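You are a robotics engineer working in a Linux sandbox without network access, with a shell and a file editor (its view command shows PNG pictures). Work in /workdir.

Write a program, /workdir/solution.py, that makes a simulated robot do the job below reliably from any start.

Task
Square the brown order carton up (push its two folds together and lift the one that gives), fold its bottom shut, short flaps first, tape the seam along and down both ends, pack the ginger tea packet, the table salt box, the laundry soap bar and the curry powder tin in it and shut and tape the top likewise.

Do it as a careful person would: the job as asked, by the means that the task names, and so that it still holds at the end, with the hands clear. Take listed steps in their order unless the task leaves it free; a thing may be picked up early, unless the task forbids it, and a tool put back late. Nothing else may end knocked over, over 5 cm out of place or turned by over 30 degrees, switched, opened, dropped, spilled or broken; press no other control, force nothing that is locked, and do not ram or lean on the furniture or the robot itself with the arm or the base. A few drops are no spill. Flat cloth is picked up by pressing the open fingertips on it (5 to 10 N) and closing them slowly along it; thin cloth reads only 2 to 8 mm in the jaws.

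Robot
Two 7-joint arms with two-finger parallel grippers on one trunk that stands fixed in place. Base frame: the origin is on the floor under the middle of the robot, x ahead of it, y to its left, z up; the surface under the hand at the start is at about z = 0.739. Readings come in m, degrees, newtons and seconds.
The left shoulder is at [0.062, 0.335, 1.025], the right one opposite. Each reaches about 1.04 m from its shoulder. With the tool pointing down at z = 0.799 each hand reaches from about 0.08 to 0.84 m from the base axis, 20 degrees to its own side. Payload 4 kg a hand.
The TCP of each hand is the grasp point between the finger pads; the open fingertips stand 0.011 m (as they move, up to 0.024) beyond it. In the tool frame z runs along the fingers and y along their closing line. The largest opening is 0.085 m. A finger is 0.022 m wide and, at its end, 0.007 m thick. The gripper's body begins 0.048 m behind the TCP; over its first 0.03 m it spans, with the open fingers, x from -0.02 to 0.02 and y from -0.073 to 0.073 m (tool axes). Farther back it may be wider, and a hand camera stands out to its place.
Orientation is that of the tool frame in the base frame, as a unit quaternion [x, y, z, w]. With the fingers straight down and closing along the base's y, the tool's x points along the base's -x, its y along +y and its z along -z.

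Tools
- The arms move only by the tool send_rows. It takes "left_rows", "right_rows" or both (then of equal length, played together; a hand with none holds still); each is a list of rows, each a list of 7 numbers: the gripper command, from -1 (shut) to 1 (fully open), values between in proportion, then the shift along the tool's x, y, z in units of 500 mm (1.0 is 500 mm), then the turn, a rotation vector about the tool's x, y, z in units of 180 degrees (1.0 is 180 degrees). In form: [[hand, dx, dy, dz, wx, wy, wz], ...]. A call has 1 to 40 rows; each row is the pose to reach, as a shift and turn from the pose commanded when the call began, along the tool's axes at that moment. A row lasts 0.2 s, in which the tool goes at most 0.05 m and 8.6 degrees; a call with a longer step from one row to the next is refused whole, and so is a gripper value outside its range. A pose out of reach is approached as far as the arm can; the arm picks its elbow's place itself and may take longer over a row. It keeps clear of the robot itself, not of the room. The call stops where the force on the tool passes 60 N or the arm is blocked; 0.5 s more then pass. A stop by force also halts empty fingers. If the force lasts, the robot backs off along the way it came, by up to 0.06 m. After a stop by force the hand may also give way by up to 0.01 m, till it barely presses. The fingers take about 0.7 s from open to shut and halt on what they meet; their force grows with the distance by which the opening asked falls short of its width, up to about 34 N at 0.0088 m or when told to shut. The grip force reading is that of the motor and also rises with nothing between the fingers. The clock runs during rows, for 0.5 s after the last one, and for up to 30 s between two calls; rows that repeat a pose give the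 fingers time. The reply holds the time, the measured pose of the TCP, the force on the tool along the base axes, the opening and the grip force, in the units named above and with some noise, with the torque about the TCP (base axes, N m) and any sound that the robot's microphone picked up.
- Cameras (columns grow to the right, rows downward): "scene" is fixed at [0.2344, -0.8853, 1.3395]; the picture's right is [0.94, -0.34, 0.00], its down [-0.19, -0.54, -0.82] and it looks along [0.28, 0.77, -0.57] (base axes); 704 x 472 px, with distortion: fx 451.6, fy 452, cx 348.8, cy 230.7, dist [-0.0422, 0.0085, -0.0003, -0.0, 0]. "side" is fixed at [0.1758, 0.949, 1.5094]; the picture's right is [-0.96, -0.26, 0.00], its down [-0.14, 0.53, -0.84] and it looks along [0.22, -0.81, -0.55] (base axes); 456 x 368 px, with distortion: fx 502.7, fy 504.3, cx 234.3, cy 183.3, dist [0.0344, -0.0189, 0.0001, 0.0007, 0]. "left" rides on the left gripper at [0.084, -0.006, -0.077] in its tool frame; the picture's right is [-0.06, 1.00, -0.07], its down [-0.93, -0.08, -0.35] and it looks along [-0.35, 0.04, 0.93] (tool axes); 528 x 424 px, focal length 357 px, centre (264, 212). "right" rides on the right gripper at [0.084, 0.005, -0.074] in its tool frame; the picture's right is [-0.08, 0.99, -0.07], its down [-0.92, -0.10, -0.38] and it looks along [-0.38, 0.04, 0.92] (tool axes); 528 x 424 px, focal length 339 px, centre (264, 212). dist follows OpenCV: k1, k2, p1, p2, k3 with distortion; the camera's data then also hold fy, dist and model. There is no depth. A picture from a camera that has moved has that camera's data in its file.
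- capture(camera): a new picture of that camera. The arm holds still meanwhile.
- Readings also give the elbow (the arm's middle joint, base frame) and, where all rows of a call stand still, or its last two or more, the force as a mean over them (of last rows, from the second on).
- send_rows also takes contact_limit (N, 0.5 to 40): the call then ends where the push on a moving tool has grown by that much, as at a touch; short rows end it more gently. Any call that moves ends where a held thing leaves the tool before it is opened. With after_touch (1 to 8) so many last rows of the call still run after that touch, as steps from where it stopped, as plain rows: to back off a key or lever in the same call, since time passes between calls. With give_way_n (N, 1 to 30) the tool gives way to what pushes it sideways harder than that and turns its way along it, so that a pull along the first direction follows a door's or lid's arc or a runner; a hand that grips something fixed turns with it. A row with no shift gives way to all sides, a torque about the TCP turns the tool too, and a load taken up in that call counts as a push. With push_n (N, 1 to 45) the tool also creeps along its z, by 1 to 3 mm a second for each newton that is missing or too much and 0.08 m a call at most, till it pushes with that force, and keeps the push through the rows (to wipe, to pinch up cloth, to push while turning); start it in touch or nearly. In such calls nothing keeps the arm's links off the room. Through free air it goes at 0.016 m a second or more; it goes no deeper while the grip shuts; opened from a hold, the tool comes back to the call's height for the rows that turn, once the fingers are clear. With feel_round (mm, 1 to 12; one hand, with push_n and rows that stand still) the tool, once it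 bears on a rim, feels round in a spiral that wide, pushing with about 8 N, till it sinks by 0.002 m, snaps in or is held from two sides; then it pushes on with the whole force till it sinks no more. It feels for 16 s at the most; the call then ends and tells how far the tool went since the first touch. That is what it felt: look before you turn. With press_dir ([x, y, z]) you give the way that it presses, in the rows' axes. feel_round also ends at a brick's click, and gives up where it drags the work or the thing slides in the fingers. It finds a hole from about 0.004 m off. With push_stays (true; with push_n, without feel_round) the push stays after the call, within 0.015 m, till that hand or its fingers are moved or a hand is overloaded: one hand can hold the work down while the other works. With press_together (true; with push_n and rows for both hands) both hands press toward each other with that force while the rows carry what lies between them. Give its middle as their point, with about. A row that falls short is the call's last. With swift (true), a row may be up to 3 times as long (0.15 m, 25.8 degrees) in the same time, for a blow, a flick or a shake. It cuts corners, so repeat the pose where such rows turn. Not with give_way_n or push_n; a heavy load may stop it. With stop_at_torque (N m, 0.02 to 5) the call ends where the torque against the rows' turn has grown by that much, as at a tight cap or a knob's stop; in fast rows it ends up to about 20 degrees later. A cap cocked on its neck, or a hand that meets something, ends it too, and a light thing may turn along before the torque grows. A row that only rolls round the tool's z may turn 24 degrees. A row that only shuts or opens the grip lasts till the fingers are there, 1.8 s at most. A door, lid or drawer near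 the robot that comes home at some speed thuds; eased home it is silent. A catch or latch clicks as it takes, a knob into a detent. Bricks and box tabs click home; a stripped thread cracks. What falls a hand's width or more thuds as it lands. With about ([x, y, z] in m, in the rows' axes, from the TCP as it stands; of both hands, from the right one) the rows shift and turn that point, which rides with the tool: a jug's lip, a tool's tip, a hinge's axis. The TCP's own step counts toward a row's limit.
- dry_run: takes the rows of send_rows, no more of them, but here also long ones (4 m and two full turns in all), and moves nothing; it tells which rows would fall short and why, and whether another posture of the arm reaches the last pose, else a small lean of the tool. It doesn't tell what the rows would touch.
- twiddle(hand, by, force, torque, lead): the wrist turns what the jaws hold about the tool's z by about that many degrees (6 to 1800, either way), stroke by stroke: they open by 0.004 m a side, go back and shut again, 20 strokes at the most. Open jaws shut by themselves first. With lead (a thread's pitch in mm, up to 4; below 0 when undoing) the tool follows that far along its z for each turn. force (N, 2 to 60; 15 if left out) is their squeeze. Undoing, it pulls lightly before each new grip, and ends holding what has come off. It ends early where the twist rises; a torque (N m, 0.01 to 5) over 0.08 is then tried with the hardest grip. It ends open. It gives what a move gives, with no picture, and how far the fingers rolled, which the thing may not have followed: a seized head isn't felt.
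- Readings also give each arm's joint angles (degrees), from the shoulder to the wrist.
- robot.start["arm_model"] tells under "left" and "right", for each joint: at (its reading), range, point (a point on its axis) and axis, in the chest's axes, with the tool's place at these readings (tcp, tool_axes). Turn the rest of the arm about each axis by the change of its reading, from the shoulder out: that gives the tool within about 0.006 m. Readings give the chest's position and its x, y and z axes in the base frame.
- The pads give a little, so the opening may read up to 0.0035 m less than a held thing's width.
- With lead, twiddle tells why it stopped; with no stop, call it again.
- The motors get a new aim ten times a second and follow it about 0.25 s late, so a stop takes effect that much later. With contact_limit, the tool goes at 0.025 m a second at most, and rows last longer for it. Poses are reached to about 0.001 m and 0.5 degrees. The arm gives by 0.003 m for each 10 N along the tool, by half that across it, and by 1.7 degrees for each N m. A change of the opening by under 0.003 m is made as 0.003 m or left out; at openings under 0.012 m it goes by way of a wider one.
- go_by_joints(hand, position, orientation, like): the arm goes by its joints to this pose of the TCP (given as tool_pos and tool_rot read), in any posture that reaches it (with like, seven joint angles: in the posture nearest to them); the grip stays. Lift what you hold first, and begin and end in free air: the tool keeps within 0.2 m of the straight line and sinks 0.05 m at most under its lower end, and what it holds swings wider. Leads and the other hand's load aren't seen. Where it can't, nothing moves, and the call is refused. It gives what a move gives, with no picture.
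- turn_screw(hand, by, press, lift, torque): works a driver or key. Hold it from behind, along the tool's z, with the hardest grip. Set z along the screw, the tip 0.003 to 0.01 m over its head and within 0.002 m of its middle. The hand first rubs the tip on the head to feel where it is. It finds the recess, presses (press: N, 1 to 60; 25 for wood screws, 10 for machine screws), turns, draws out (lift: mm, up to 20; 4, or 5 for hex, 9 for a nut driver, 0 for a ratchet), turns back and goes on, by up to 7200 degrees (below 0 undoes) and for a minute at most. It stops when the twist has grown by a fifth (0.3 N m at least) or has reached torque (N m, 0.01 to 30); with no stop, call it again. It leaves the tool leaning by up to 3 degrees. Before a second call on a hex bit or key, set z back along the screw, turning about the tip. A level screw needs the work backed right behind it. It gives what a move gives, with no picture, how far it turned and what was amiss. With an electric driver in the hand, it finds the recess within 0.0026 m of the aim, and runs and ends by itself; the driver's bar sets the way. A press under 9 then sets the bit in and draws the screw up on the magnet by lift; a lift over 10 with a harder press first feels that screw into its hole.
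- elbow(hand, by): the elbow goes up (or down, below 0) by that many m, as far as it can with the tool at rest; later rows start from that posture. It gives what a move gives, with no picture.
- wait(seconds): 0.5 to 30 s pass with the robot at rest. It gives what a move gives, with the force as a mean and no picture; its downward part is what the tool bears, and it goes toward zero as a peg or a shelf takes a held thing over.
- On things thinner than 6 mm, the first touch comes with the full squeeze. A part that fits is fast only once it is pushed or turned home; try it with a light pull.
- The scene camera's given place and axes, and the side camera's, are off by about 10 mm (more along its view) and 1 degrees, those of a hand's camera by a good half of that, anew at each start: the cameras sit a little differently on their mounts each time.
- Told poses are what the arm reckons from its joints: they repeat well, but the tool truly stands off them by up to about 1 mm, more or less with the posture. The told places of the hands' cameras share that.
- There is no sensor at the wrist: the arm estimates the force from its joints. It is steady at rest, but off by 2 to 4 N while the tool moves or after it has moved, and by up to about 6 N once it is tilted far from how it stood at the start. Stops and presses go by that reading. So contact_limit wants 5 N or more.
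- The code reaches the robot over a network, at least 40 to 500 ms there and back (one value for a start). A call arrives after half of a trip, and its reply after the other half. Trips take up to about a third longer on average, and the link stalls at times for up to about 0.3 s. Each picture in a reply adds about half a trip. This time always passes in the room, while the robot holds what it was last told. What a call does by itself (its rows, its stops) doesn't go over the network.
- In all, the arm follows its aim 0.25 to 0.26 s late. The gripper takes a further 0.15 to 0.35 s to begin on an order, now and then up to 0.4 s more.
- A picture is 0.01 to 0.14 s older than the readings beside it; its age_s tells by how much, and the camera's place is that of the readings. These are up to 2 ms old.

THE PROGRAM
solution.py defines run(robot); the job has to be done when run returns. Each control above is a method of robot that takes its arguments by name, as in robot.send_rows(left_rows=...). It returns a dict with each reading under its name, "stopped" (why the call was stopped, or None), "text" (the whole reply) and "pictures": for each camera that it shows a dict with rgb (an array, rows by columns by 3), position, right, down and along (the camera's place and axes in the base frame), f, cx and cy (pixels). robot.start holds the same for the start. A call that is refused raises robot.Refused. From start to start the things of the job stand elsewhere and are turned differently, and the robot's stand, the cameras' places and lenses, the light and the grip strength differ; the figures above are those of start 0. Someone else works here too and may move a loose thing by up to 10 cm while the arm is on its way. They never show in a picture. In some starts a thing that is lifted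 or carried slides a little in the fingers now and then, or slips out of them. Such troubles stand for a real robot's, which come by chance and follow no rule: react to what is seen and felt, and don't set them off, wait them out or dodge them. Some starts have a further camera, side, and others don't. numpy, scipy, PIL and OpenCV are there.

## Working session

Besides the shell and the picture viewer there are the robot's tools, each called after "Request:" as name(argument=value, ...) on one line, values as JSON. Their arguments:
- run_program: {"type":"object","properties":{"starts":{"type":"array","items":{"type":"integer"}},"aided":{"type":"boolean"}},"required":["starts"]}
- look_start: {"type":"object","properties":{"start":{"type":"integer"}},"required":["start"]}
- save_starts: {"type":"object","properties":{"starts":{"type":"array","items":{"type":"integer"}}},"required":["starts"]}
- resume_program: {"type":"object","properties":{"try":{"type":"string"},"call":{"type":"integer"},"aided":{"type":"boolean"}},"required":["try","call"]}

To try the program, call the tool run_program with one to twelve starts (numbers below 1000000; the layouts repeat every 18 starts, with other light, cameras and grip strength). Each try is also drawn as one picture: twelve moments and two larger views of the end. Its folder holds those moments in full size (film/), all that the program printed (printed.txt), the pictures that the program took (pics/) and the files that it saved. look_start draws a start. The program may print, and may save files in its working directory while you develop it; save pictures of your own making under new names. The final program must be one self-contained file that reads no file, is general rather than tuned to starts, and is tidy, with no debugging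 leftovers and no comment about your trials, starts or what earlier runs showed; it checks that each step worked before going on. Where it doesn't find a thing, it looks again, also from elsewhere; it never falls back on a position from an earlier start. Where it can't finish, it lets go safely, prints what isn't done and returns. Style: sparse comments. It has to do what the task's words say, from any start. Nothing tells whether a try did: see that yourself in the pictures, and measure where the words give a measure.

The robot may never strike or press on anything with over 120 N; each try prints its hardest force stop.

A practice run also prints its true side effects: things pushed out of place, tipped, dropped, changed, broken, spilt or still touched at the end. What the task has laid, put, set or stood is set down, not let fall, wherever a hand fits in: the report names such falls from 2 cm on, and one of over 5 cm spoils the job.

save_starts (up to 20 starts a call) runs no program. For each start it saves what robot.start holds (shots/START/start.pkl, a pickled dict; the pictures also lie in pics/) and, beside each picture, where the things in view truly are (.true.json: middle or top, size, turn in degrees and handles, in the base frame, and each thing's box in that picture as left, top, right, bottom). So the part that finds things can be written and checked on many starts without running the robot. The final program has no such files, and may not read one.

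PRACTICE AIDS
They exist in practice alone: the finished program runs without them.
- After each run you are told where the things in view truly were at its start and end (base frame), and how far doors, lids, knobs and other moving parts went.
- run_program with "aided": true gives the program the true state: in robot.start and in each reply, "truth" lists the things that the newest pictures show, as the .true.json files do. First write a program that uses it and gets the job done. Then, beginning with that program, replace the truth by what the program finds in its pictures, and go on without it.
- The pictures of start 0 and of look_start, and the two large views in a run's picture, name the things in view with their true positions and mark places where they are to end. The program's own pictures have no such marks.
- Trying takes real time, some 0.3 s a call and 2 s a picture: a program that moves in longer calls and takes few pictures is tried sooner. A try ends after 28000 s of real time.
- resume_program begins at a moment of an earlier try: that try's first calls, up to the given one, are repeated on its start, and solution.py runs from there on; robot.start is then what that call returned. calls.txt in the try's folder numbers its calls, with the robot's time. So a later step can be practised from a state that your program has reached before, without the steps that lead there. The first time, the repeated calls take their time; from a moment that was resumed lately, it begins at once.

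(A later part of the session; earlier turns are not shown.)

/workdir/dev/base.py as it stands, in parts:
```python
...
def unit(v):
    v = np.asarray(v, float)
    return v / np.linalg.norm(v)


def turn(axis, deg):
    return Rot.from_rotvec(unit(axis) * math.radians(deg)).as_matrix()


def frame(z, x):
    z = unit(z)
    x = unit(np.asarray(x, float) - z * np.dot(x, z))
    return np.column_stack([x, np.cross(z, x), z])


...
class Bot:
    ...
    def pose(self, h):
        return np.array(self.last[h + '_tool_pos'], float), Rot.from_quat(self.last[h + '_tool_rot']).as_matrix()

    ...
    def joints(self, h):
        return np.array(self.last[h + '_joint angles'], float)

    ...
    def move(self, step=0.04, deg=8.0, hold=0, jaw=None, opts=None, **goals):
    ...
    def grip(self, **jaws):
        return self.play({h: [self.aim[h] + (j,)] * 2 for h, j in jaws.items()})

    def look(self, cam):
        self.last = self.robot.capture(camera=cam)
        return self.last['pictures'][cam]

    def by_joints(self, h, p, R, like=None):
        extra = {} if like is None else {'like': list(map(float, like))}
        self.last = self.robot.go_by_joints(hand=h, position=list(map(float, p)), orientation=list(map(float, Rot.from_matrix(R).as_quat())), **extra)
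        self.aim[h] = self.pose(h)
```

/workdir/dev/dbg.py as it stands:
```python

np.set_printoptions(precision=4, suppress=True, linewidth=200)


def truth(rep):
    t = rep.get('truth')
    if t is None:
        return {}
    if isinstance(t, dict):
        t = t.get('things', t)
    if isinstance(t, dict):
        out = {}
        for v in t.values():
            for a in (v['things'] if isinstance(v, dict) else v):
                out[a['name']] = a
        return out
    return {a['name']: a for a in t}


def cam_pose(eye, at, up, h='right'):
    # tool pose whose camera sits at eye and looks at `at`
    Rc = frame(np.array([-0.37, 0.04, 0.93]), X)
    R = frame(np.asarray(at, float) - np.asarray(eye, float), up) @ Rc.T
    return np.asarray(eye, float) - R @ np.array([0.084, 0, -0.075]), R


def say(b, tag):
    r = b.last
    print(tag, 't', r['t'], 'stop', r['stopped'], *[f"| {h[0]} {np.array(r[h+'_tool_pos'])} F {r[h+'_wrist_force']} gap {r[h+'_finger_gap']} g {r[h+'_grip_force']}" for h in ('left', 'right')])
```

View /workdir/v/a.png

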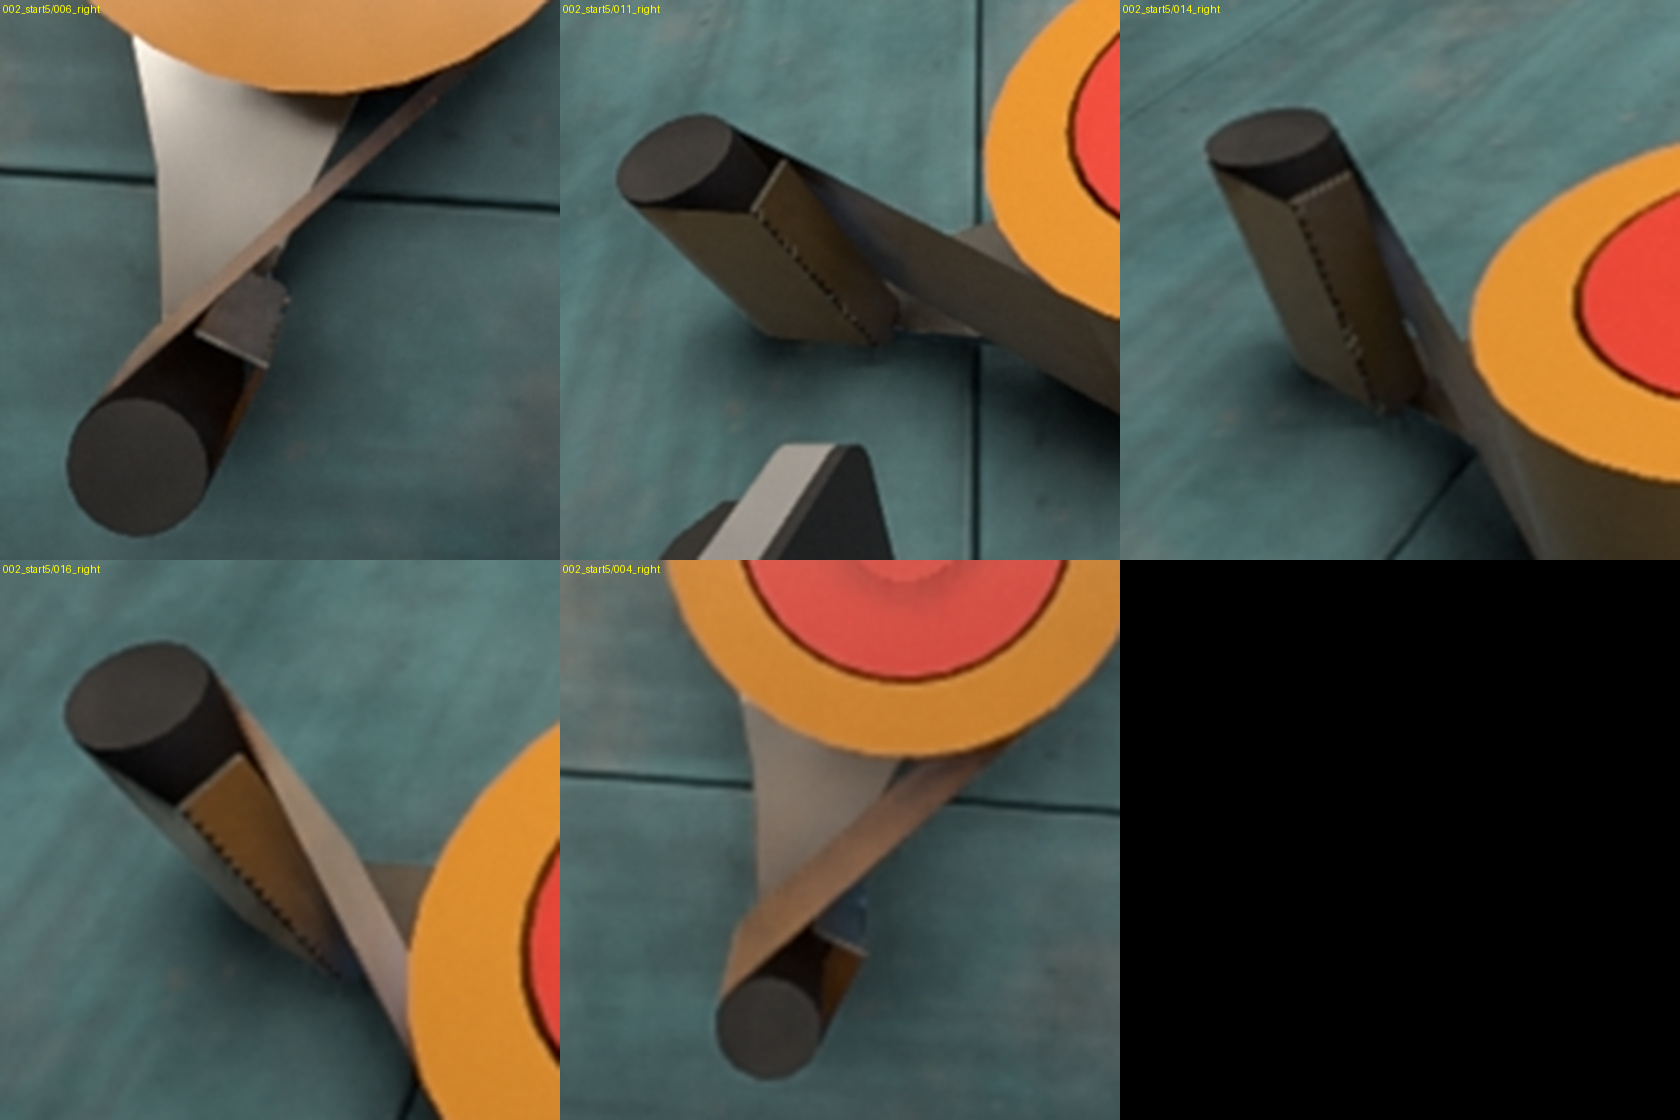

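```bash
cd /workdir && cat > dev/rect.py <<'EOF'
import json, numpy as np, cv2
def load(p):
    c = json.load(open(p + '.json'))
    c = {k: (np.array(v) if isinstance(v, list) else v) for k, v in c.items()}
    c['rgb'] = cv2.imread(p + '.png')[:, :, ::-1].copy()
    return c
def proj(c, P):
    d = np.asarray(P, float) - c['position']
    z = d @ c['along']; x = d @ c['right'] / z; y = d @ c['down'] / z
    if c.get('dist') is not None:
        k1, k2, p1, p2, k3 = c['dist']; r = x * x + y * y; s = 1 + k1 * r + k2 * r * r + k3 * r ** 3
        x, y = x * s + 2 * p1 * x * y + p2 * (r + 2 * x * x), y * s + p1 * (r + 2 * y * y) + 2 * p2 * x * y
    return np.stack([c['cx'] + c['f'] * x, c['cy'] + c.get('fy', c['f']) * y], -1)
def ray(c, u, v):
    d = c['along'] + c['right'] * (u - c['cx']) / c['f'] + c['down'] * (v - c['cy']) / c.get('fy', c['f'])
    return d / np.linalg.norm(d)
def rect(c, o, ex, ey, xr, yr, res, grid=0.01):
    xs = np.arange(xr[0], xr[1], res); ys = np.arange(yr[1], yr[0], -res)
    P = np.asarray(o) + xs[None, :, None] * np.asarray(ex) + ys[:, None, None] * np.asarray(ey)
    uv = proj(c, P).astype(np.float32)
    im = cv2.remap(c['rgb'], uv[..., 0], uv[..., 1], cv2.INTER_CUBIC)
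    if grid:
        for i in range(int(np.ceil(xr[0] / grid)), int(xr[1] / grid) + 1):
            for j in range(int(np.ceil(yr[0] / grid)), int(yr[1] / grid) + 1):
                u, v = int((i * grid - xr[0]) / res), int((yr[1] - j * grid) / res)
                cv2.circle(im, (u, v), 2 if i % 5 == 0 and j % 5 == 0 else 1, (255, 255, 0) if i % 5 == 0 and j % 5 == 0 else (255, 255, 255), -1)
                if i % 5 == 0 and j % 5 == 0: cv2.putText(im, f'{i*grid*1000:.0f},{j*grid*1000:.0f}', (u + 3, v - 3), 0, 0.35, (0, 255, 0))
    return im
def save(p, im): cv2.imwrite(p, np.ascontiguousarray(im[:, :, ::-1]))
EOF
python3 -c "
import sys; sys.path.insert(0,'dev')
from rect import *
a=np.radians(15); ex=np.array([np.cos(a),np.sin(a),0]); ey=np.array([-np.sin(a),np.cos(a),0])
ims=[]
for n,z in [('004',0.785),('006',0.785),('009',0.775)]:
    c=load(f'runs/002_start5/pics/{n}_right')
    ims.append(rect(c,[0.42,-0.593,z],ex,ey,(-0.17,0.17),(-0.065,0.065),0.00028))
save('v/a.png',np.vstack(ims))
"
```

```text
(no output)
```

View /workdir/v/a.png

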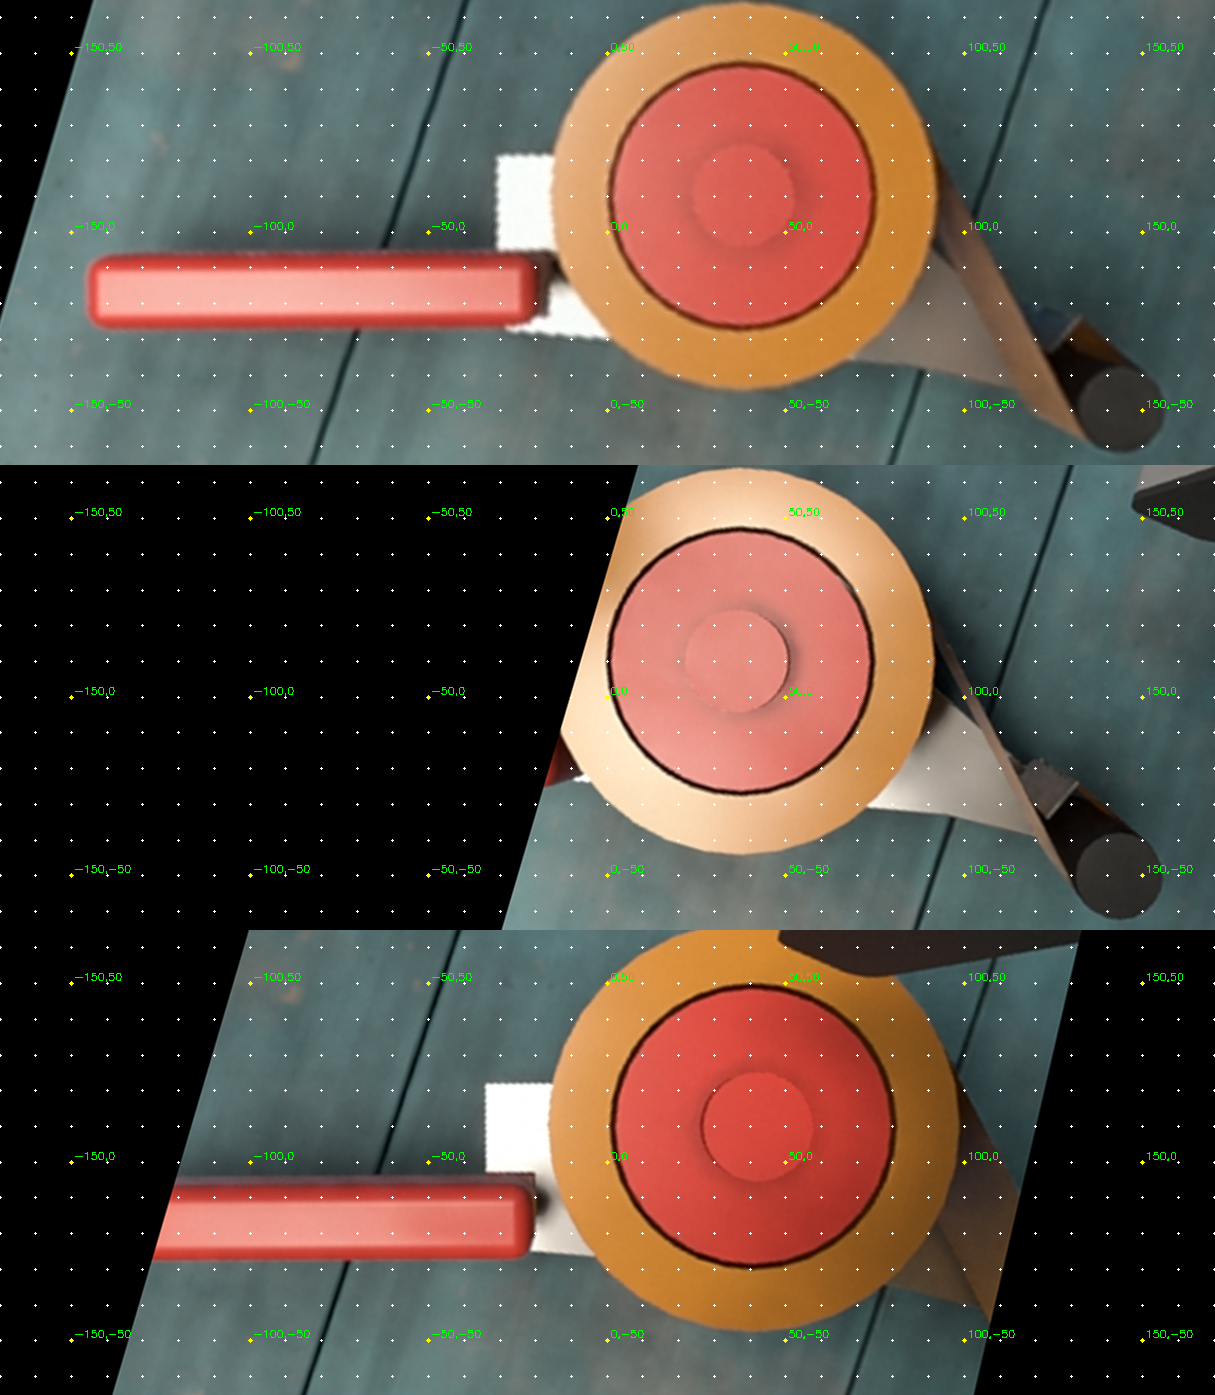

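```bash
cd /workdir && cat > dev/top.py <<'EOF'
import sys, glob; sys.path.insert(0,'dev')
from rect import *
ims=[]
for s in range(18):
    T={}
    for f in glob.glob(f'shots/{s}/pics/*.true.json'):
        for t in json.load(open(f))['things']: T[t['name']]=t
    z=T['brown order carton']['foot_top_z'][0]
    acc=None
    L=[]
    for cam in ['scene','side']:
        c=load(f'shots/{s}/pics/000_{cam}')
        L.append(rect(c,[0,0,z],[0,-1,0],[1,0,0],(-0.55,0.95),(0.1,1.05),0.0032,grid=0).astype(float))
    m0=(L[0].sum(2)>0)[...,None]; m1=(L[1].sum(2)>0)[...,None]
    im=np.where(m0,L[0],L[1]*1.2).clip(0,255).astype(np.uint8)
    for x in np.arange(0.2,1.01,0.2):
        v=int((1.05-x)/0.0032); cv2.line(im,(0,v),(8,v),(255,255,0)); 
        for y in np.arange(-0.8,0.5,0.2): cv2.circle(im,(int((0.55-y)/0.0032),v),3 if abs(y)<0.01 else 1,(255,255,0),-1)
    cv2.putText(im,str(s),(10,20),0,0.7,(255,255,255),2)
    ims.append(im)
ims+= [ims[0]*0]*2
save('v/a.png',np.vstack([np.hstack(ims[i:i+4]) for i in range(0,20,4)]))
EOF
python3 dev/top.py
```

```text
(no output)
```

View /workdir/v/a.png

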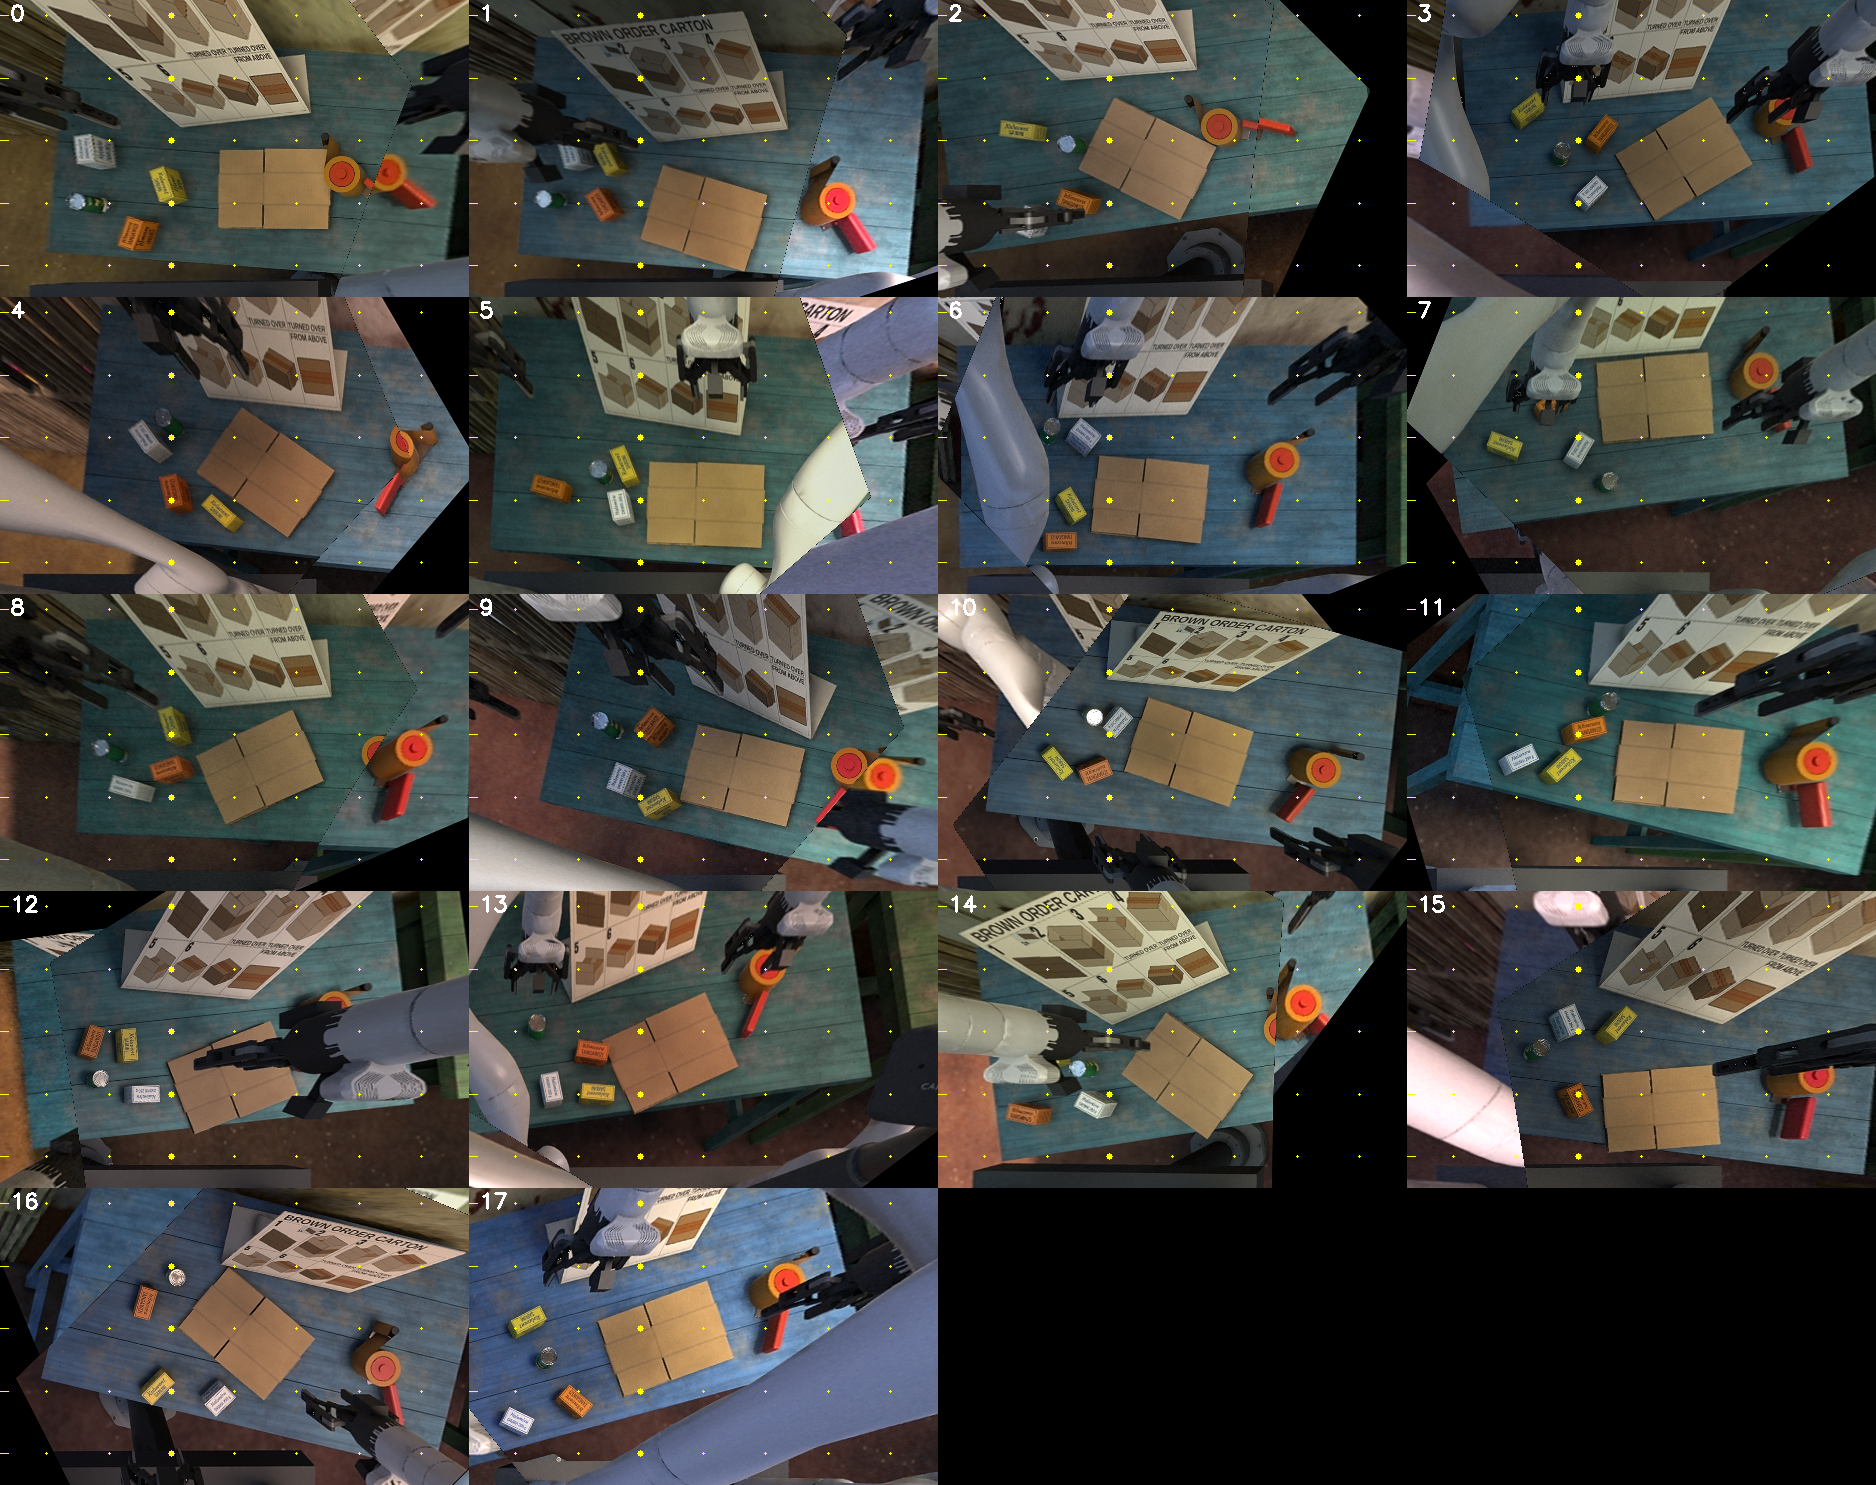

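```bash
cd /workdir/dev && cat > kin.py <<'EOF'


class Chain:
    def __init__(self, model, start):
        A = np.array(start['chest axes'], float).T
        o = np.array(start['chest position'], float)
        self.at = np.array(model['at'], float)
        self.lo, self.hi = np.array(model['range'], float).T
        self.point = np.array(model['point']) @ A.T + o
        self.axis = np.array([unit(a) for a in model['axis']]) @ A.T
        self.tcp = A @ np.array(model['tcp']) + o
        u, _, v = np.linalg.svd(A @ np.array(model['tool_axes']).T)
        self.rot = u @ v

    def forward(self, q):
        turns = Rot.from_rotvec(self.axis * np.radians(q - self.at)[:, None]).as_matrix()
        R, t = np.eye(3), np.zeros(3)
        points, axes = np.zeros((7, 3)), np.zeros((7, 3))
        for i in range(7):
            points[i], axes[i] = R @ self.point[i] + t, R @ self.axis[i]
            R = R @ turns[i]
            t = points[i] - R @ self.point[i]
        return R @ self.tcp + t, R @ self.rot, points, axes

    def solve(self, p, R, q, rest=None, steps=60):
        q = np.array(q, float)
        for i in range(steps):
            p0, R0, points, axes = self.forward(q)
            e = np.r_[p - p0, 0.3 * Rot.from_matrix(R @ R0.T).as_rotvec()]
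            if np.linalg.norm(e) < 2e-4 and (rest is None or i > 12):
                break
            J = np.vstack([np.cross(axes, p0 - points).T, 0.3 * axes.T])
            inv = J.T @ np.linalg.inv(J @ J.T + 1e-4 * np.eye(6))
            dq = inv @ e
            if rest is not None and i < 12:
                dq += 0.3 * (np.eye(7) - inv @ J) @ np.radians(rest - q)
            q += np.degrees(dq * min(1, 0.4 / max(1e-9, np.abs(dq).max())))
        return q, np.linalg.norm(e)

    def postures(self, p, R, n=24):
        # every elbow place round the line from the shoulder to the wrist
        out = []
        _, _, pts, _ = self.forward(self.at)
        S = pts[1]
        a, b = np.linalg.norm(pts[3] - S), np.linalg.norm(pts[5] - pts[3])
        return out
EOF
cat > /tmp/k.py <<'EOF'
import pickle
exec(open('/workdir/dev/base.py').read()); exec(open('/workdir/dev/kin.py').read())
np.set_printoptions(precision=4, suppress=True, linewidth=200)
for s in (0,5):
  st=pickle.load(open(f'/workdir/shots/{s}/start.pkl','rb'))
  for h in ('left','right'):
    c=Chain(st['arm_model'][h],st)
    p,R,pts,ax=c.forward(np.zeros(7)); print(h,c.at,p,'\n',R,'\n',np.hstack([pts,ax]))
EOF
python3 /tmp/k.py | head -26
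python3 - <<'EOF'
import pickle
for s in range(18):
    st=pickle.load(open(f'/workdir/shots/{s}/start.pkl','rb'))
    print(s,st['left_tool_pos'],st['right_tool_pos'],st['left_tool_rot'],st['right_tool_rot'],st['chest position'],st['pictures']['scene']['position'],st['pictures']['side']['position'] if 'side' in st['pictures'] else None)
EOF
```

```text
left [ 17.25  21.72 -20.4   79.95   7.52  79.67 142.45] [0.06   0.3286 2.0694] 
 [[-1.     -0.0006  0.0001]
 [ 0.0006 -1.      0.    ]
 [ 0.0001  0.      1.    ]] 
 [[ 0.06    0.33    0.8964  0.      0.     -1.    ]
 [ 0.06    0.3353  1.0248  0.0005  1.      0.    ]
 [ 0.06    0.3417  1.2351 -0.     -0.      1.    ]
 [ 0.06    0.3353  1.4455  0.0005  1.      0.    ]
 [ 0.06    0.329   1.654   0.0001 -0.      1.    ]
 [ 0.06    0.3288  1.7599  0.0006  1.     -0.    ]
 [ 0.06    0.3286  1.9273  0.0001  0.      1.    ]]
right [-39.35  37.59 -82.44  89.36  37.43  85.89 135.85] [ 0.06   -0.3286  2.0694] 
 [[-1.     -0.0006  0.0001]
 [ 0.0006 -1.      0.0001]
 [ 0.0001  0.0001  1.    ]] 
 [[ 0.0598 -0.33    0.8964  0.      0.      1.    ]
 [ 0.0598 -0.3354  1.0248  0.0005  1.      0.    ]
 [ 0.0598 -0.3418  1.2352  0.0001  0.     -1.    ]
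 [ 0.0598 -0.3354  1.4456  0.0004  1.      0.0001]
 [ 0.0599 -0.329   1.654   0.0001  0.     -1.    ]
 [ 0.0599 -0.3288  1.7599  0.0006  1.     -0.    ]
 [ 0.0599 -0.3286  1.9273 -0.0001 -0.0001 -1.    ]]
left [  0.44  20.65 -38.19  84.83  12.84  78.97 140.77] [0.0601 0.3287 2.0694] 
 [[-1.     -0.0002  0.0001]
 [ 0.0002 -1.     -0.    ]
 [ 0.0001 -0.      1.    ]] 
0 [0.4492, 0.0953, 1.0513] [0.4692, -0.2757, 1.0339] [0.001, 1.0, 0.0, 0.0] [-0.001, 1.0, -0.001, 0.001] [-0.0001, -0.0, 1.0248] [ 0.2344 -0.8853  1.3395] [0.1758 0.949  1.5094]
1 [0.4905, 0.234, 1.0557] [0.508, -0.1921, 1.0354] [0.0, 1.0, 0.0, 0.0] [0.0, 1.0, 0.0, 0.0] [-0.0002, -0.0, 1.0249] [ 0.3371 -0.7065  1.5098] [-0.0349  0.4627  1.5232]
2 [0.4997, 0.2153, 1.0304] [0.4135, -0.2012, 1.0825] [-0.002, 1.0, 0.0, 0.0] [0.002, 1.0, 0.0, 0.0] [-0.0001, 0.0001, 1.0249] [ 0.4511 -0.6855  1.5438] [-0.0741 -1.2263  1.9182]
3 [0.5298, 0.1202, 0.9892] [0.4653, -0.2812, 1.0116] [0.0, 1.0, 0.0, 0.0] [0.0, 1.0, 0.0, 0.001] [-0.0001, 0.0, 1.0247] [-0.0178  0.2554  1.5696] [ 0.2819 -0.8517  1.4859]
4 [0.4566, 0.0538, 0.9971] [0.4621, -0.3825, 1.0167] [0.0, 1.0, 0.0, 0.0] [0.0, 1.0, 0.0, 0.0] [-0.0001, 0.0, 1.0247] [-0.0266 -0.725   1.4096] [-0.4054 -1.1925  1.8573]
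5 [0.4393, 0.1351, 1.0514] [0.4691, -0.2754, 1.0168] [0.001, 1.0, 0.0, 0.0] [0.001, 1.0, 0.001, 0.0] [-0.0, -0.0, 1.0248] [-0.0365 -0.3233  1.5861] [0.2262 0.5496 1.4786]
6 [0.4877, 0.2404, 1.0016] [0.4304, -0.1615, 1.0744] [-0.001, 1.0, -0.001, 0.001] [0.0, 1.0, 0.0, -0.001] [0.0001, -0.0001, 1.0249] [-0.0203  0.4487  1.5061] [ 0.2723 -0.6429  1.5061]
7 [0.5218, 0.1517, 0.9918] [0.4872, -0.3224, 1.0049] [0.0, 1.0, 0.0, 0.0] [0.0, 1.0, 0.0, 0.0] [0.0001, -0.0002, 1.0247] [0.1235 0.275  1.6149] [0.8973 0.2804 1.6145]
8 [0.4545, 0.0696, 1.024] [0.4628, -0.2852, 1.0629] [0.001, 1.0, -0.001, 0.0] [0.0, 1.0, 0.0, 0.0] [-0.0, -0.0, 1.0247] [ 0.1744 -0.8018  1.3789] [-0.072   0.4094  1.3796]
9 [0.4589, 0.0313, 0.9942] [0.4782, -0.4053, 1.0257] [0.0, 1.0, 0.0, 0.0] [-0.002, 1.0, 0.0, 0.001] [-0.0001, -0.0002, 1.025] [ 0.079  -0.7382  1.3899] [0.5965 0.8462 1.4997]
10 [0.4518, 0.0858, 1.0277] [0.4693, -0.2733, 1.0369] [0.0, 1.0, 0.0, 0.0] [0.0, 1.0, 0.0, 0.0] [-0.0002, 0.0, 1.0248] [0.7889 0.3319 1.5366] [-0.105  -1.0638  2.018 ]
11 [0.4499, 0.0945, 1.0741] [0.5213, -0.2774, 0.9973] [0.0, 1.0, 0.0, 0.0] [0.0, 1.0, 0.0, 0.0] [-0.0001, 0.0001, 1.0247] [0.27   0.6035 1.3578] [0.0998 1.2248 1.7419]
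12 [0.4331, 0.1544, 1.0561] [0.5064, -0.1972, 1.0179] [0.0, 1.0, 0.0, 0.0] [0.0, 1.0, 0.0, 0.001] [0.0, -0.0001, 1.0247] [0.342  0.5981 1.4475] [ 0.7904 -0.6378  1.4483]
13 [0.5235, 0.3445, 0.9825] [0.5259, -0.1367, 1.0324] [0.001, 1.0, -0.001, 0.0] [0.0, 1.0, 0.0, 0.0] [0.0001, 0.0, 1.0247] [-0.1805  0.4292  1.8087] [ 0.3153 -0.8909  1.6594]
14 [0.519, 0.1603, 1.0292] [0.5436, -0.2657, 0.9877] [0.0, 1.0, 0.0, 0.0] [0.0, 1.0, 0.0, 0.001] [-0.0, -0.0, 1.0246] [ 0.4783 -0.7431  1.4515] [-0.1896  0.1779  1.4527]
15 [0.3732, 0.0476, 1.0512] [0.5242, -0.3448, 1.0213] [0.0, 1.0, 0.0, 0.0] [0.0, 1.0, 0.001, 0.002] [0.0002, 0.0002, 1.0248] [0.2787 0.5946 1.324 ] [ 0.0601 -0.6344  1.4855]
16 [0.4489, 0.0994, 1.0516] [0.5354, -0.2934, 0.9909] [0.0, 1.0, 0.0, 0.0] [0.001, 1.0, 0.0, 0.0] [0.0001, -0.0, 1.0249] [0.9072 0.1999 1.6055] [0.1744 0.9184 2.1304]
17 [0.5188, 0.3762, 1.0382] [0.4523, -0.0821, 1.0259] [0.002, 1.0, 0.001, 0.004] [0.0, 1.0, 0.0, 0.0] [-0.0001, -0.0, 1.0248] [0.128  0.654  1.5672] [ 0.5059 -0.5758  1.5066]
```

```bash
cd /workdir/dev && cat > kin.py <<'EOF'


SWIVELS = np.radians(np.arange(-100, 101, 10))
LIMIT = np.array([175, 126, 175, 145, 175, 117, 175.0])


def zyz(M, flip):
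    b = np.arccos(np.clip(M[:, 2, 2], -1, 1)) * flip
    return np.degrees([np.arctan2(flip * M[:, 1, 2], flip * M[:, 0, 2]), b, np.arctan2(flip * M[:, 2, 1], -flip * M[:, 2, 0])])


class Arm:
    def __init__(self, h, start):
        m = start['arm_model'][h]
        pts = np.array(m['point']) + start['chest position']
        self.side = 1 if h == 'left' else -1
        self.shoulder = np.r_[pts[0, :2], pts[1, 2]]
        self.upper = np.linalg.norm(pts[3] - pts[1])
        self.fore = np.linalg.norm(pts[5] - pts[3])
        self.hand = np.linalg.norm(np.array(m['tcp']) - m['point'][5])

    def postures(self, p, R, shoulder_flip=1, wrist_flip=1):
        # joint angles and elbow places for every swivel of the elbow (0 is up, positive is outward)
        S, a, b = self.shoulder, self.upper, self.fore
        W = p - self.hand * R[:, 2]
        d = np.linalg.norm(W - S)
        n = (W - S) / d
        far = min(d, a + b - 0.002)
        along = (a * a - b * b + far * far) / (2 * far)
        up = unit(Z - n * n[2])
        out = np.cross(up, n) * self.side
        E = S + n * along + math.sqrt(max(a * a - along * along, 1e-6)) * (np.cos(SWIVELS)[:, None] * up + np.sin(SWIVELS)[:, None] * out)
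        u, f = (E - S) / a, (S + n * far - E) / b
        y = np.cross(u, f)
        y /= np.linalg.norm(y, axis=1)[:, None]
        q1, q2, q3 = zyz(np.stack([np.cross(y, u), y, u], 2), shoulder_flip)
        q5, q6, q7 = zyz(np.stack([np.cross(y, f), y, f], 1) @ (R * [-1, -1, 1]), wrist_flip)
        q4 = np.degrees(np.arccos(np.clip((u * f).sum(1), -1, 1)))
        s = self.side
        q = np.column_stack([-s * q1, q2, s * q3, q4, s * q5, q6, s * q7])
        room = np.minimum((LIMIT - np.abs(q)).min(1), (a + b - d) * 500)
        return q, E, room

    def plan(self, poses, wrist_flips=(1, -1), swivel=20):
        # the chain of postures along these poses that keeps farthest from the joints' limits
        best = None
        for flip in wrist_flips:
            cost, back, sets = None, [], []
            for p, R in poses:
                q, E, room = self.postures(np.asarray(p), R, 1, flip)
                own = np.maximum(0, 25 - room) ** 2 + 1e4 * (room < 2) + 0.01 * (np.degrees(SWIVELS) - swivel) ** 2
                own = own + 1e5 * np.maximum(0, self.shoulder[2] + 0.02 - E[:, 2]) ** 2
                if cost is not None:
                    jump = np.abs(q[:, None] - sets[-1][0][None]).max(2)
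                    total = cost[None] + 0.02 * jump ** 2 + 1e5 * (jump > 100)
                    back.append(total.argmin(1))
                    own = own + total.min(1)
                cost = own
                sets.append((q, E, room))
            k = [int(cost.argmin())]
            for link in back[::-1]:
                k.insert(0, int(link[k[0]]))
            if best is None or cost.min() < best[0]:
                best = (cost.min(), np.array([s[0][i] for s, i in zip(sets, k)]), np.array([s[1][i] for s, i in zip(sets, k)]), np.array([s[2][i] for s, i in zip(sets, k)]))
        return best
EOF
cat > /tmp/k.py <<'EOF'
import pickle
exec(open('/workdir/dev/base.py').read()); exec(open('/workdir/dev/kin.py').read())
np.set_printoptions(precision=2, suppress=True, linewidth=200)
st=pickle.load(open(f'/workdir/shots/0/start.pkl','rb'))
for h in ('left','right'):
    A=Arm(h,st); print(A.shoulder,A.upper,A.fore,A.hand)
    q,E,room=A.postures(np.array(st[h+'_tool_pos']),Rot.from_quat(st[h+'_tool_rot']).as_matrix())
    i=np.linalg.norm(E-st[h+'_elbow'],axis=1).argmin(); print(np.degrees(SWIVELS[i]),q[i],st[h+'_joint angles'],E[i],st[h+'_elbow'])
EOF
python3 /tmp/k.py
cat >> dbg.py <<'EOF'


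def show(b, tag='', cams=('scene',), keys=('carton',)):
    T = {}
    for c in cams:
        if c in b.robot.start.get('pictures', {}) or True:
            try:
                b.look(c)
            except b.robot.Refused:
                continue
            T.update(truth(b.last))
    s = tag + ' '
    for n, t in T.items():
        if any(k in n for k in keys) and 'leaflet' not in n and 'inside' not in n:
            short = ''.join(w[0] for w in n.split()[3:]) if n.startswith('brown') else n
            s += f"{short}:{t['now']} " if 'now' in t else f"[{short} {t.get('centre')} y{t.get('yaw')} t{t.get('tilt')}] "
    print(s)
    return T
EOF
cat > e2.py <<'EOF'


def run(robot):
    b = Bot(robot)
    A = {h: Arm(h, robot.start) for h in ('left', 'right')}
    T = truth(robot.start)
    c = T['brown order carton']
    z0 = c['foot_top_z'][0]
    o = np.r_[c['centre'][:2], z0]
    u = -turn(Z, c['yaw']) @ X
    v = np.cross(u, Z)
    RL = frame(-Z * math.cos(0.44) - u * math.sin(0.44), u)
    RR = frame(-Z, -u)
    tipL = lambda s, h: o + u * s + Z * h - RL[:, 2] * 0.021 + RL[:, 0] * 0.011
    tipR = lambda s, h: o + u * s + Z * h - RR[:, 2] * 0.021 + RR[:, 0] * 0.011
    b.grip(left=0.05, right=0.05)
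    for h, p, R in [('left', tipL(0.125, 0.2), RL), ('right', tipR(-0.275, 0.2), RR)]:
        best = A[h].plan([(p, R)], (1,))
        print(best[1])
        b.by_joints(h, p, R, best[1][0])
        print(b.joints(h))
    b.move(left=(tipL(0.125, 0.025), RL), right=(tipR(-0.275, 0.025), RR))
    b.move(left=(tipL(0.125, -0.01), RL), opts=dict(contact_limit=6))
    say(b, 'touchL'); print(tipL(0.125, 0))
    hl = b.pose('left')[0][2] - tipL(0, 0)[2]
    b.move(left=(tipL(0.125, hl + 0.003), RL))
    b.move(right=(tipR(-0.275, -0.01), RR), opts=dict(contact_limit=6))
    say(b, 'touchR'); print(tipR(0.125, 0))
    hr = b.pose('right')[0][2] - tipR(0, 0)[2]
    b.move(right=(tipR(-0.275, hr + 0.003), RR))
    b.move(left=(tipL(0.105, hl + 0.003), RL), step=0.01)
    say(b, 'L in')
    show(b)
    b.move(right=(tipR(-0.24, hr + 0.003), RR), opts=dict(contact_limit=6))
    say(b, 'R in')
    show(b)
    s0 = (b.pose('right')[0] - tipR(0, 0)) @ u
    print('s0', s0)
    for a, e in [(2, 15), (15, 30), (30, 60), (60, 90), (90, 75), (75, 60), (60, 45)]:
        b.move(right=[(tipR(s0 + 0.152 * (1 - math.cos(t)), hr + 0.003 + 0.138 * math.sin(t) - 0.005), RR) for t in np.radians(np.linspace(a, e, 8))], hold=2)
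        say(b, f'arc {e}')
        show(b)
EOF
cat base.py kin.py dbg.py e2.py > ../solution.py
```

```text
[0.06 0.33 1.02] 0.4207400266197643 0.31446144437752616 0.3095002100160838
10.0 [ 15.9   21.33 -22.57  80.51   8.16  79.76 141.59] [17.3, 21.7, -20.4, 80.0, 7.5, 79.7, 142.4] [0.21 0.29 1.42] [0.209, 0.29, 1.4171]
[ 0.06 -0.33  1.02] 0.42085738677133844 0.31443760907372387 0.3095004038769578
50.0 [-41.9   37.39 -86.53  90.96  37.53  87.13 134.18] [-39.4, 37.6, -82.4, 89.4, 37.4, 85.9, 135.9] [ 0.25 -0.5   1.36] [0.247, -0.498, 1.3621]
```

Request:
run_program(starts=[11], aided=true)

```text
start 11: the program crashed; ended at 38 s after 12 calls; force stops 0; side effects: order carton right is still touched; order carton left is still touched; picture: runs/003_start11/film.png
truly, at the start (base frame, m): brown order carton middle [0.49, -0.207, 0.75], turned -96.0 degrees; ginger tea packet middle [0.584, 0.015, 0.766], turned -77.0 degrees; brown order carton inside top [0.446, -0.202, 0.827], turned -96.0 degrees; table salt box middle [0.495, 0.212, 0.768], turned -65.0 degrees; laundry soap bar middle [0.476, 0.084, 0.765], turned 134.0 degrees; curry powder tin middle [0.657, -0.037, 0.769], turned 33.0 degrees; brown order carton back wall middle [0.474, -0.356, 0.759], turned to 178.0 degrees (shut 90.0, open 0.0); brown order carton back top flap middle [0.562, -0.366, 0.759], turned to 0.0 degrees (shut 90.0, open 0.0); brown order carton front top flap middle [0.578, -0.217, 0.75], turned to 0.0 degrees (shut 90.0, open 0.0); brown order carton left wall middle [0.493, -0.177, 0.757], turned to 2.0 degrees (shut 90.0, open 0.0); brown order carton left top flap middle [0.578, -0.186, 0.757], turned to 0.0 degrees (shut 90.0, open 0.0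); brown order carton back bottom flap middle [0.385, -0.347, 0.759], turned to 0.0 degrees (shut 90.0, open 0.0); brown order carton front bottom flap middle [0.402, -0.197, 0.75], turned to 0.0 degrees (shut 90.0, open 0.0); brown order carton left bottom flap middle [0.409, -0.168, 0.757], turned to 0.0 degrees (shut 90.0, open 0.0); carton leaflet middle [0.813, -0.23, 0.881], turned -95.0 degrees; red tape gun middle [0.446, -0.613, 0.777], turned 9.0 degrees
truly, at the end (base frame, m): brown order carton middle [0.491, -0.193, 0.75], turned -96.0 degrees; ginger tea packet middle [0.584, 0.015, 0.766], turned -77.0 degrees; brown order carton inside top [0.447, -0.188, 0.827], turned -96.0 degrees; table salt box middle [0.495, 0.212, 0.768], turned -65.0 degrees; laundry soap bar middle [0.476, 0.084, 0.765], turned 134.0 degrees; curry powder tin middle [0.657, -0.037, 0.769], turned 33.0 degrees; brown order carton left wall middle [0.495, -0.163, 0.757], turned to 2.0 degrees (shut 90.0, open 0.0); brown order carton right wall middle [0.472, -0.373, 0.753], turned to 2.0 degrees (shut 90.0, open 0.0); brown order carton back wall middle [0.475, -0.342, 0.759], turned to 178.0 degrees (shut 90.0, open 0.0); brown order carton left bottom flap middle [0.41, -0.154, 0.757], turned to 0.0 degrees (shut 90.0, open 0.0); brown order carton left top flap middle [0.579, -0.173, 0.757], turned to 0.0 degrees (shut 90.0, open 0.0); brown order carton right top flap middle [0.556, -0.382, 0.753], turned to -0.0 degrees (shut 90.0, open 0.0); brown order carton right bottom flap middle [0.387, -0.363, 0.753], turned to -0.0 degrees (shut 90.0, open 0.0); brown order carton front bottom flap middle [0.403, -0.184, 0.75], turned to 0.0 degrees (shut 90.0, open 0.0);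 brown order carton front top flap middle [0.58, -0.203, 0.75], turned to 0.0 degrees (shut 90.0, open 0.0); brown order carton back top flap middle [0.563, -0.352, 0.759], turned to 0.0 degrees (shut 90.0, open 0.0)
truly, parts that move: brown order carton back wall turns from 90 (shut) to 0 (open) degrees: 178 at the start, 178 to 178 on the way, 178 at the end; brown order carton back top flap turns from 90 (shut) to 0 (open) degrees: 0 at the start, 0 to 0 on the way, 0 at the end; brown order carton front top flap turns from 90 (shut) to 0 (open) degrees: 0 at the start, 0 to 0 on the way, 0 at the end; brown order carton left wall turns from 90 (shut) to 0 (open) degrees: 2 at the start, 2 to 2 on the way, 2 at the end; brown order carton left top flap turns from 90 (shut) to 0 (open) degrees: 0 at the start, 0 to 0 on the way, 0 at the end; brown order carton back bottom flap turns from 90 (shut) to 0 (open) degrees: 0 at the start, 0 to 0 on the way, 0 at the end; brown order carton front bottom flap turns from 90 (shut) to 0 (open) degrees: 0 at the start, 0 to 0 on the way, 0 at the end; brown order carton left bottom flap turns from 90 (shut) to 0 (open) degrees: 0 at the start, 0 to 0 on the way, 0 at the end
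[[  12.3325   37.8996  -30.9903   78.8395   -4.0584   54.5595 -117.5912]]
[  12.1   38.9  -31.5   78.    -3.4   54.6 -117.8]
[[-51.6743  25.5722 -43.0792  95.4851  18.7647  66.4181 -92.2134]]
[-50.   26.2 -40.6  94.6  18.3  66.  -90.9]
touchL t 31.1 stop stopped in row 1 (left hand): the force on the tool changed by as much as was asked; the commanded pose now lies on the row's line, as far along as the tool got | l [ 0.5058 -0.0639  0.7719] F [0.6, -0.5, 1.1] gap 0.0503 g 0.0 | r [ 0.4599 -0.4915  0.7937] F [-0.5, 0.7, -0.2] gap 0.0503 g 0.1
[ 0.505  -0.0639  0.7623]
touchR t 33.8 stop stopped in row 1 (right hand): the force on the tool changed by as much as was asked; the commanded pose now lies on the row's line, as far along as the tool got | l [ 0.5047 -0.0639  0.7749] F [1.0, -0.1, 0.1] gap 0.0503 g 0.1 | r [ 0.46   -0.4913  0.7693] F [0.0, 0.5, 1.8] gap 0.0503 g 0.8
[ 0.5019 -0.0936  0.769 ]
L in t 35.8 stop None | l [ 0.5023 -0.0841  0.775 ] F [-0.1, 0.8, -1.0] gap 0.0503 g 0.1 | r [ 0.4601 -0.4914  0.7726] F [-0.3, 0.5, -0.1] gap 0.0503 g 0.0
 [ [0.49, -0.207, 0.75] y-96.0 t0] lw:2.0 lbf:0.0 ltf:0.0 bw:178.0 fbf:0.0 ftf:0.0 btf:0.0 bbf:0.0 
R in t 37.8 stop None | l [ 0.5027 -0.0834  0.7756] F [0.7, 1.5, -0.1] gap 0.0503 g 0.2 | r [ 0.4636 -0.4577  0.7733] F [0.2, -2.0, 1.7] gap 0.0503 g 0.7
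 [ [0.491, -0.193, 0.75] y-96.0 t0] lw:2.0 bw:178.0 lbf:0.0 ltf:0.0 fbf:0.0 ftf:0.0 btf:0.0 bbf:0.0 
Traceback (most recent call last):
  File "solution.py", line 250, in run
    s0 = (b.pose('right')[0] - tipR(0, 0)) @ u
          ~~~~~~^^^^^^^^^
  File "solution.py", line 44, in pose
    return np.array(self.last[h + '_tool_pos'], float), Rot.from_quat(self.last[h + '_tool_rot']).as_matrix()
                    ~~~~~~~~~^^^^^^^^^^^^^^^^^
KeyError: 'right_tool_pos'
```

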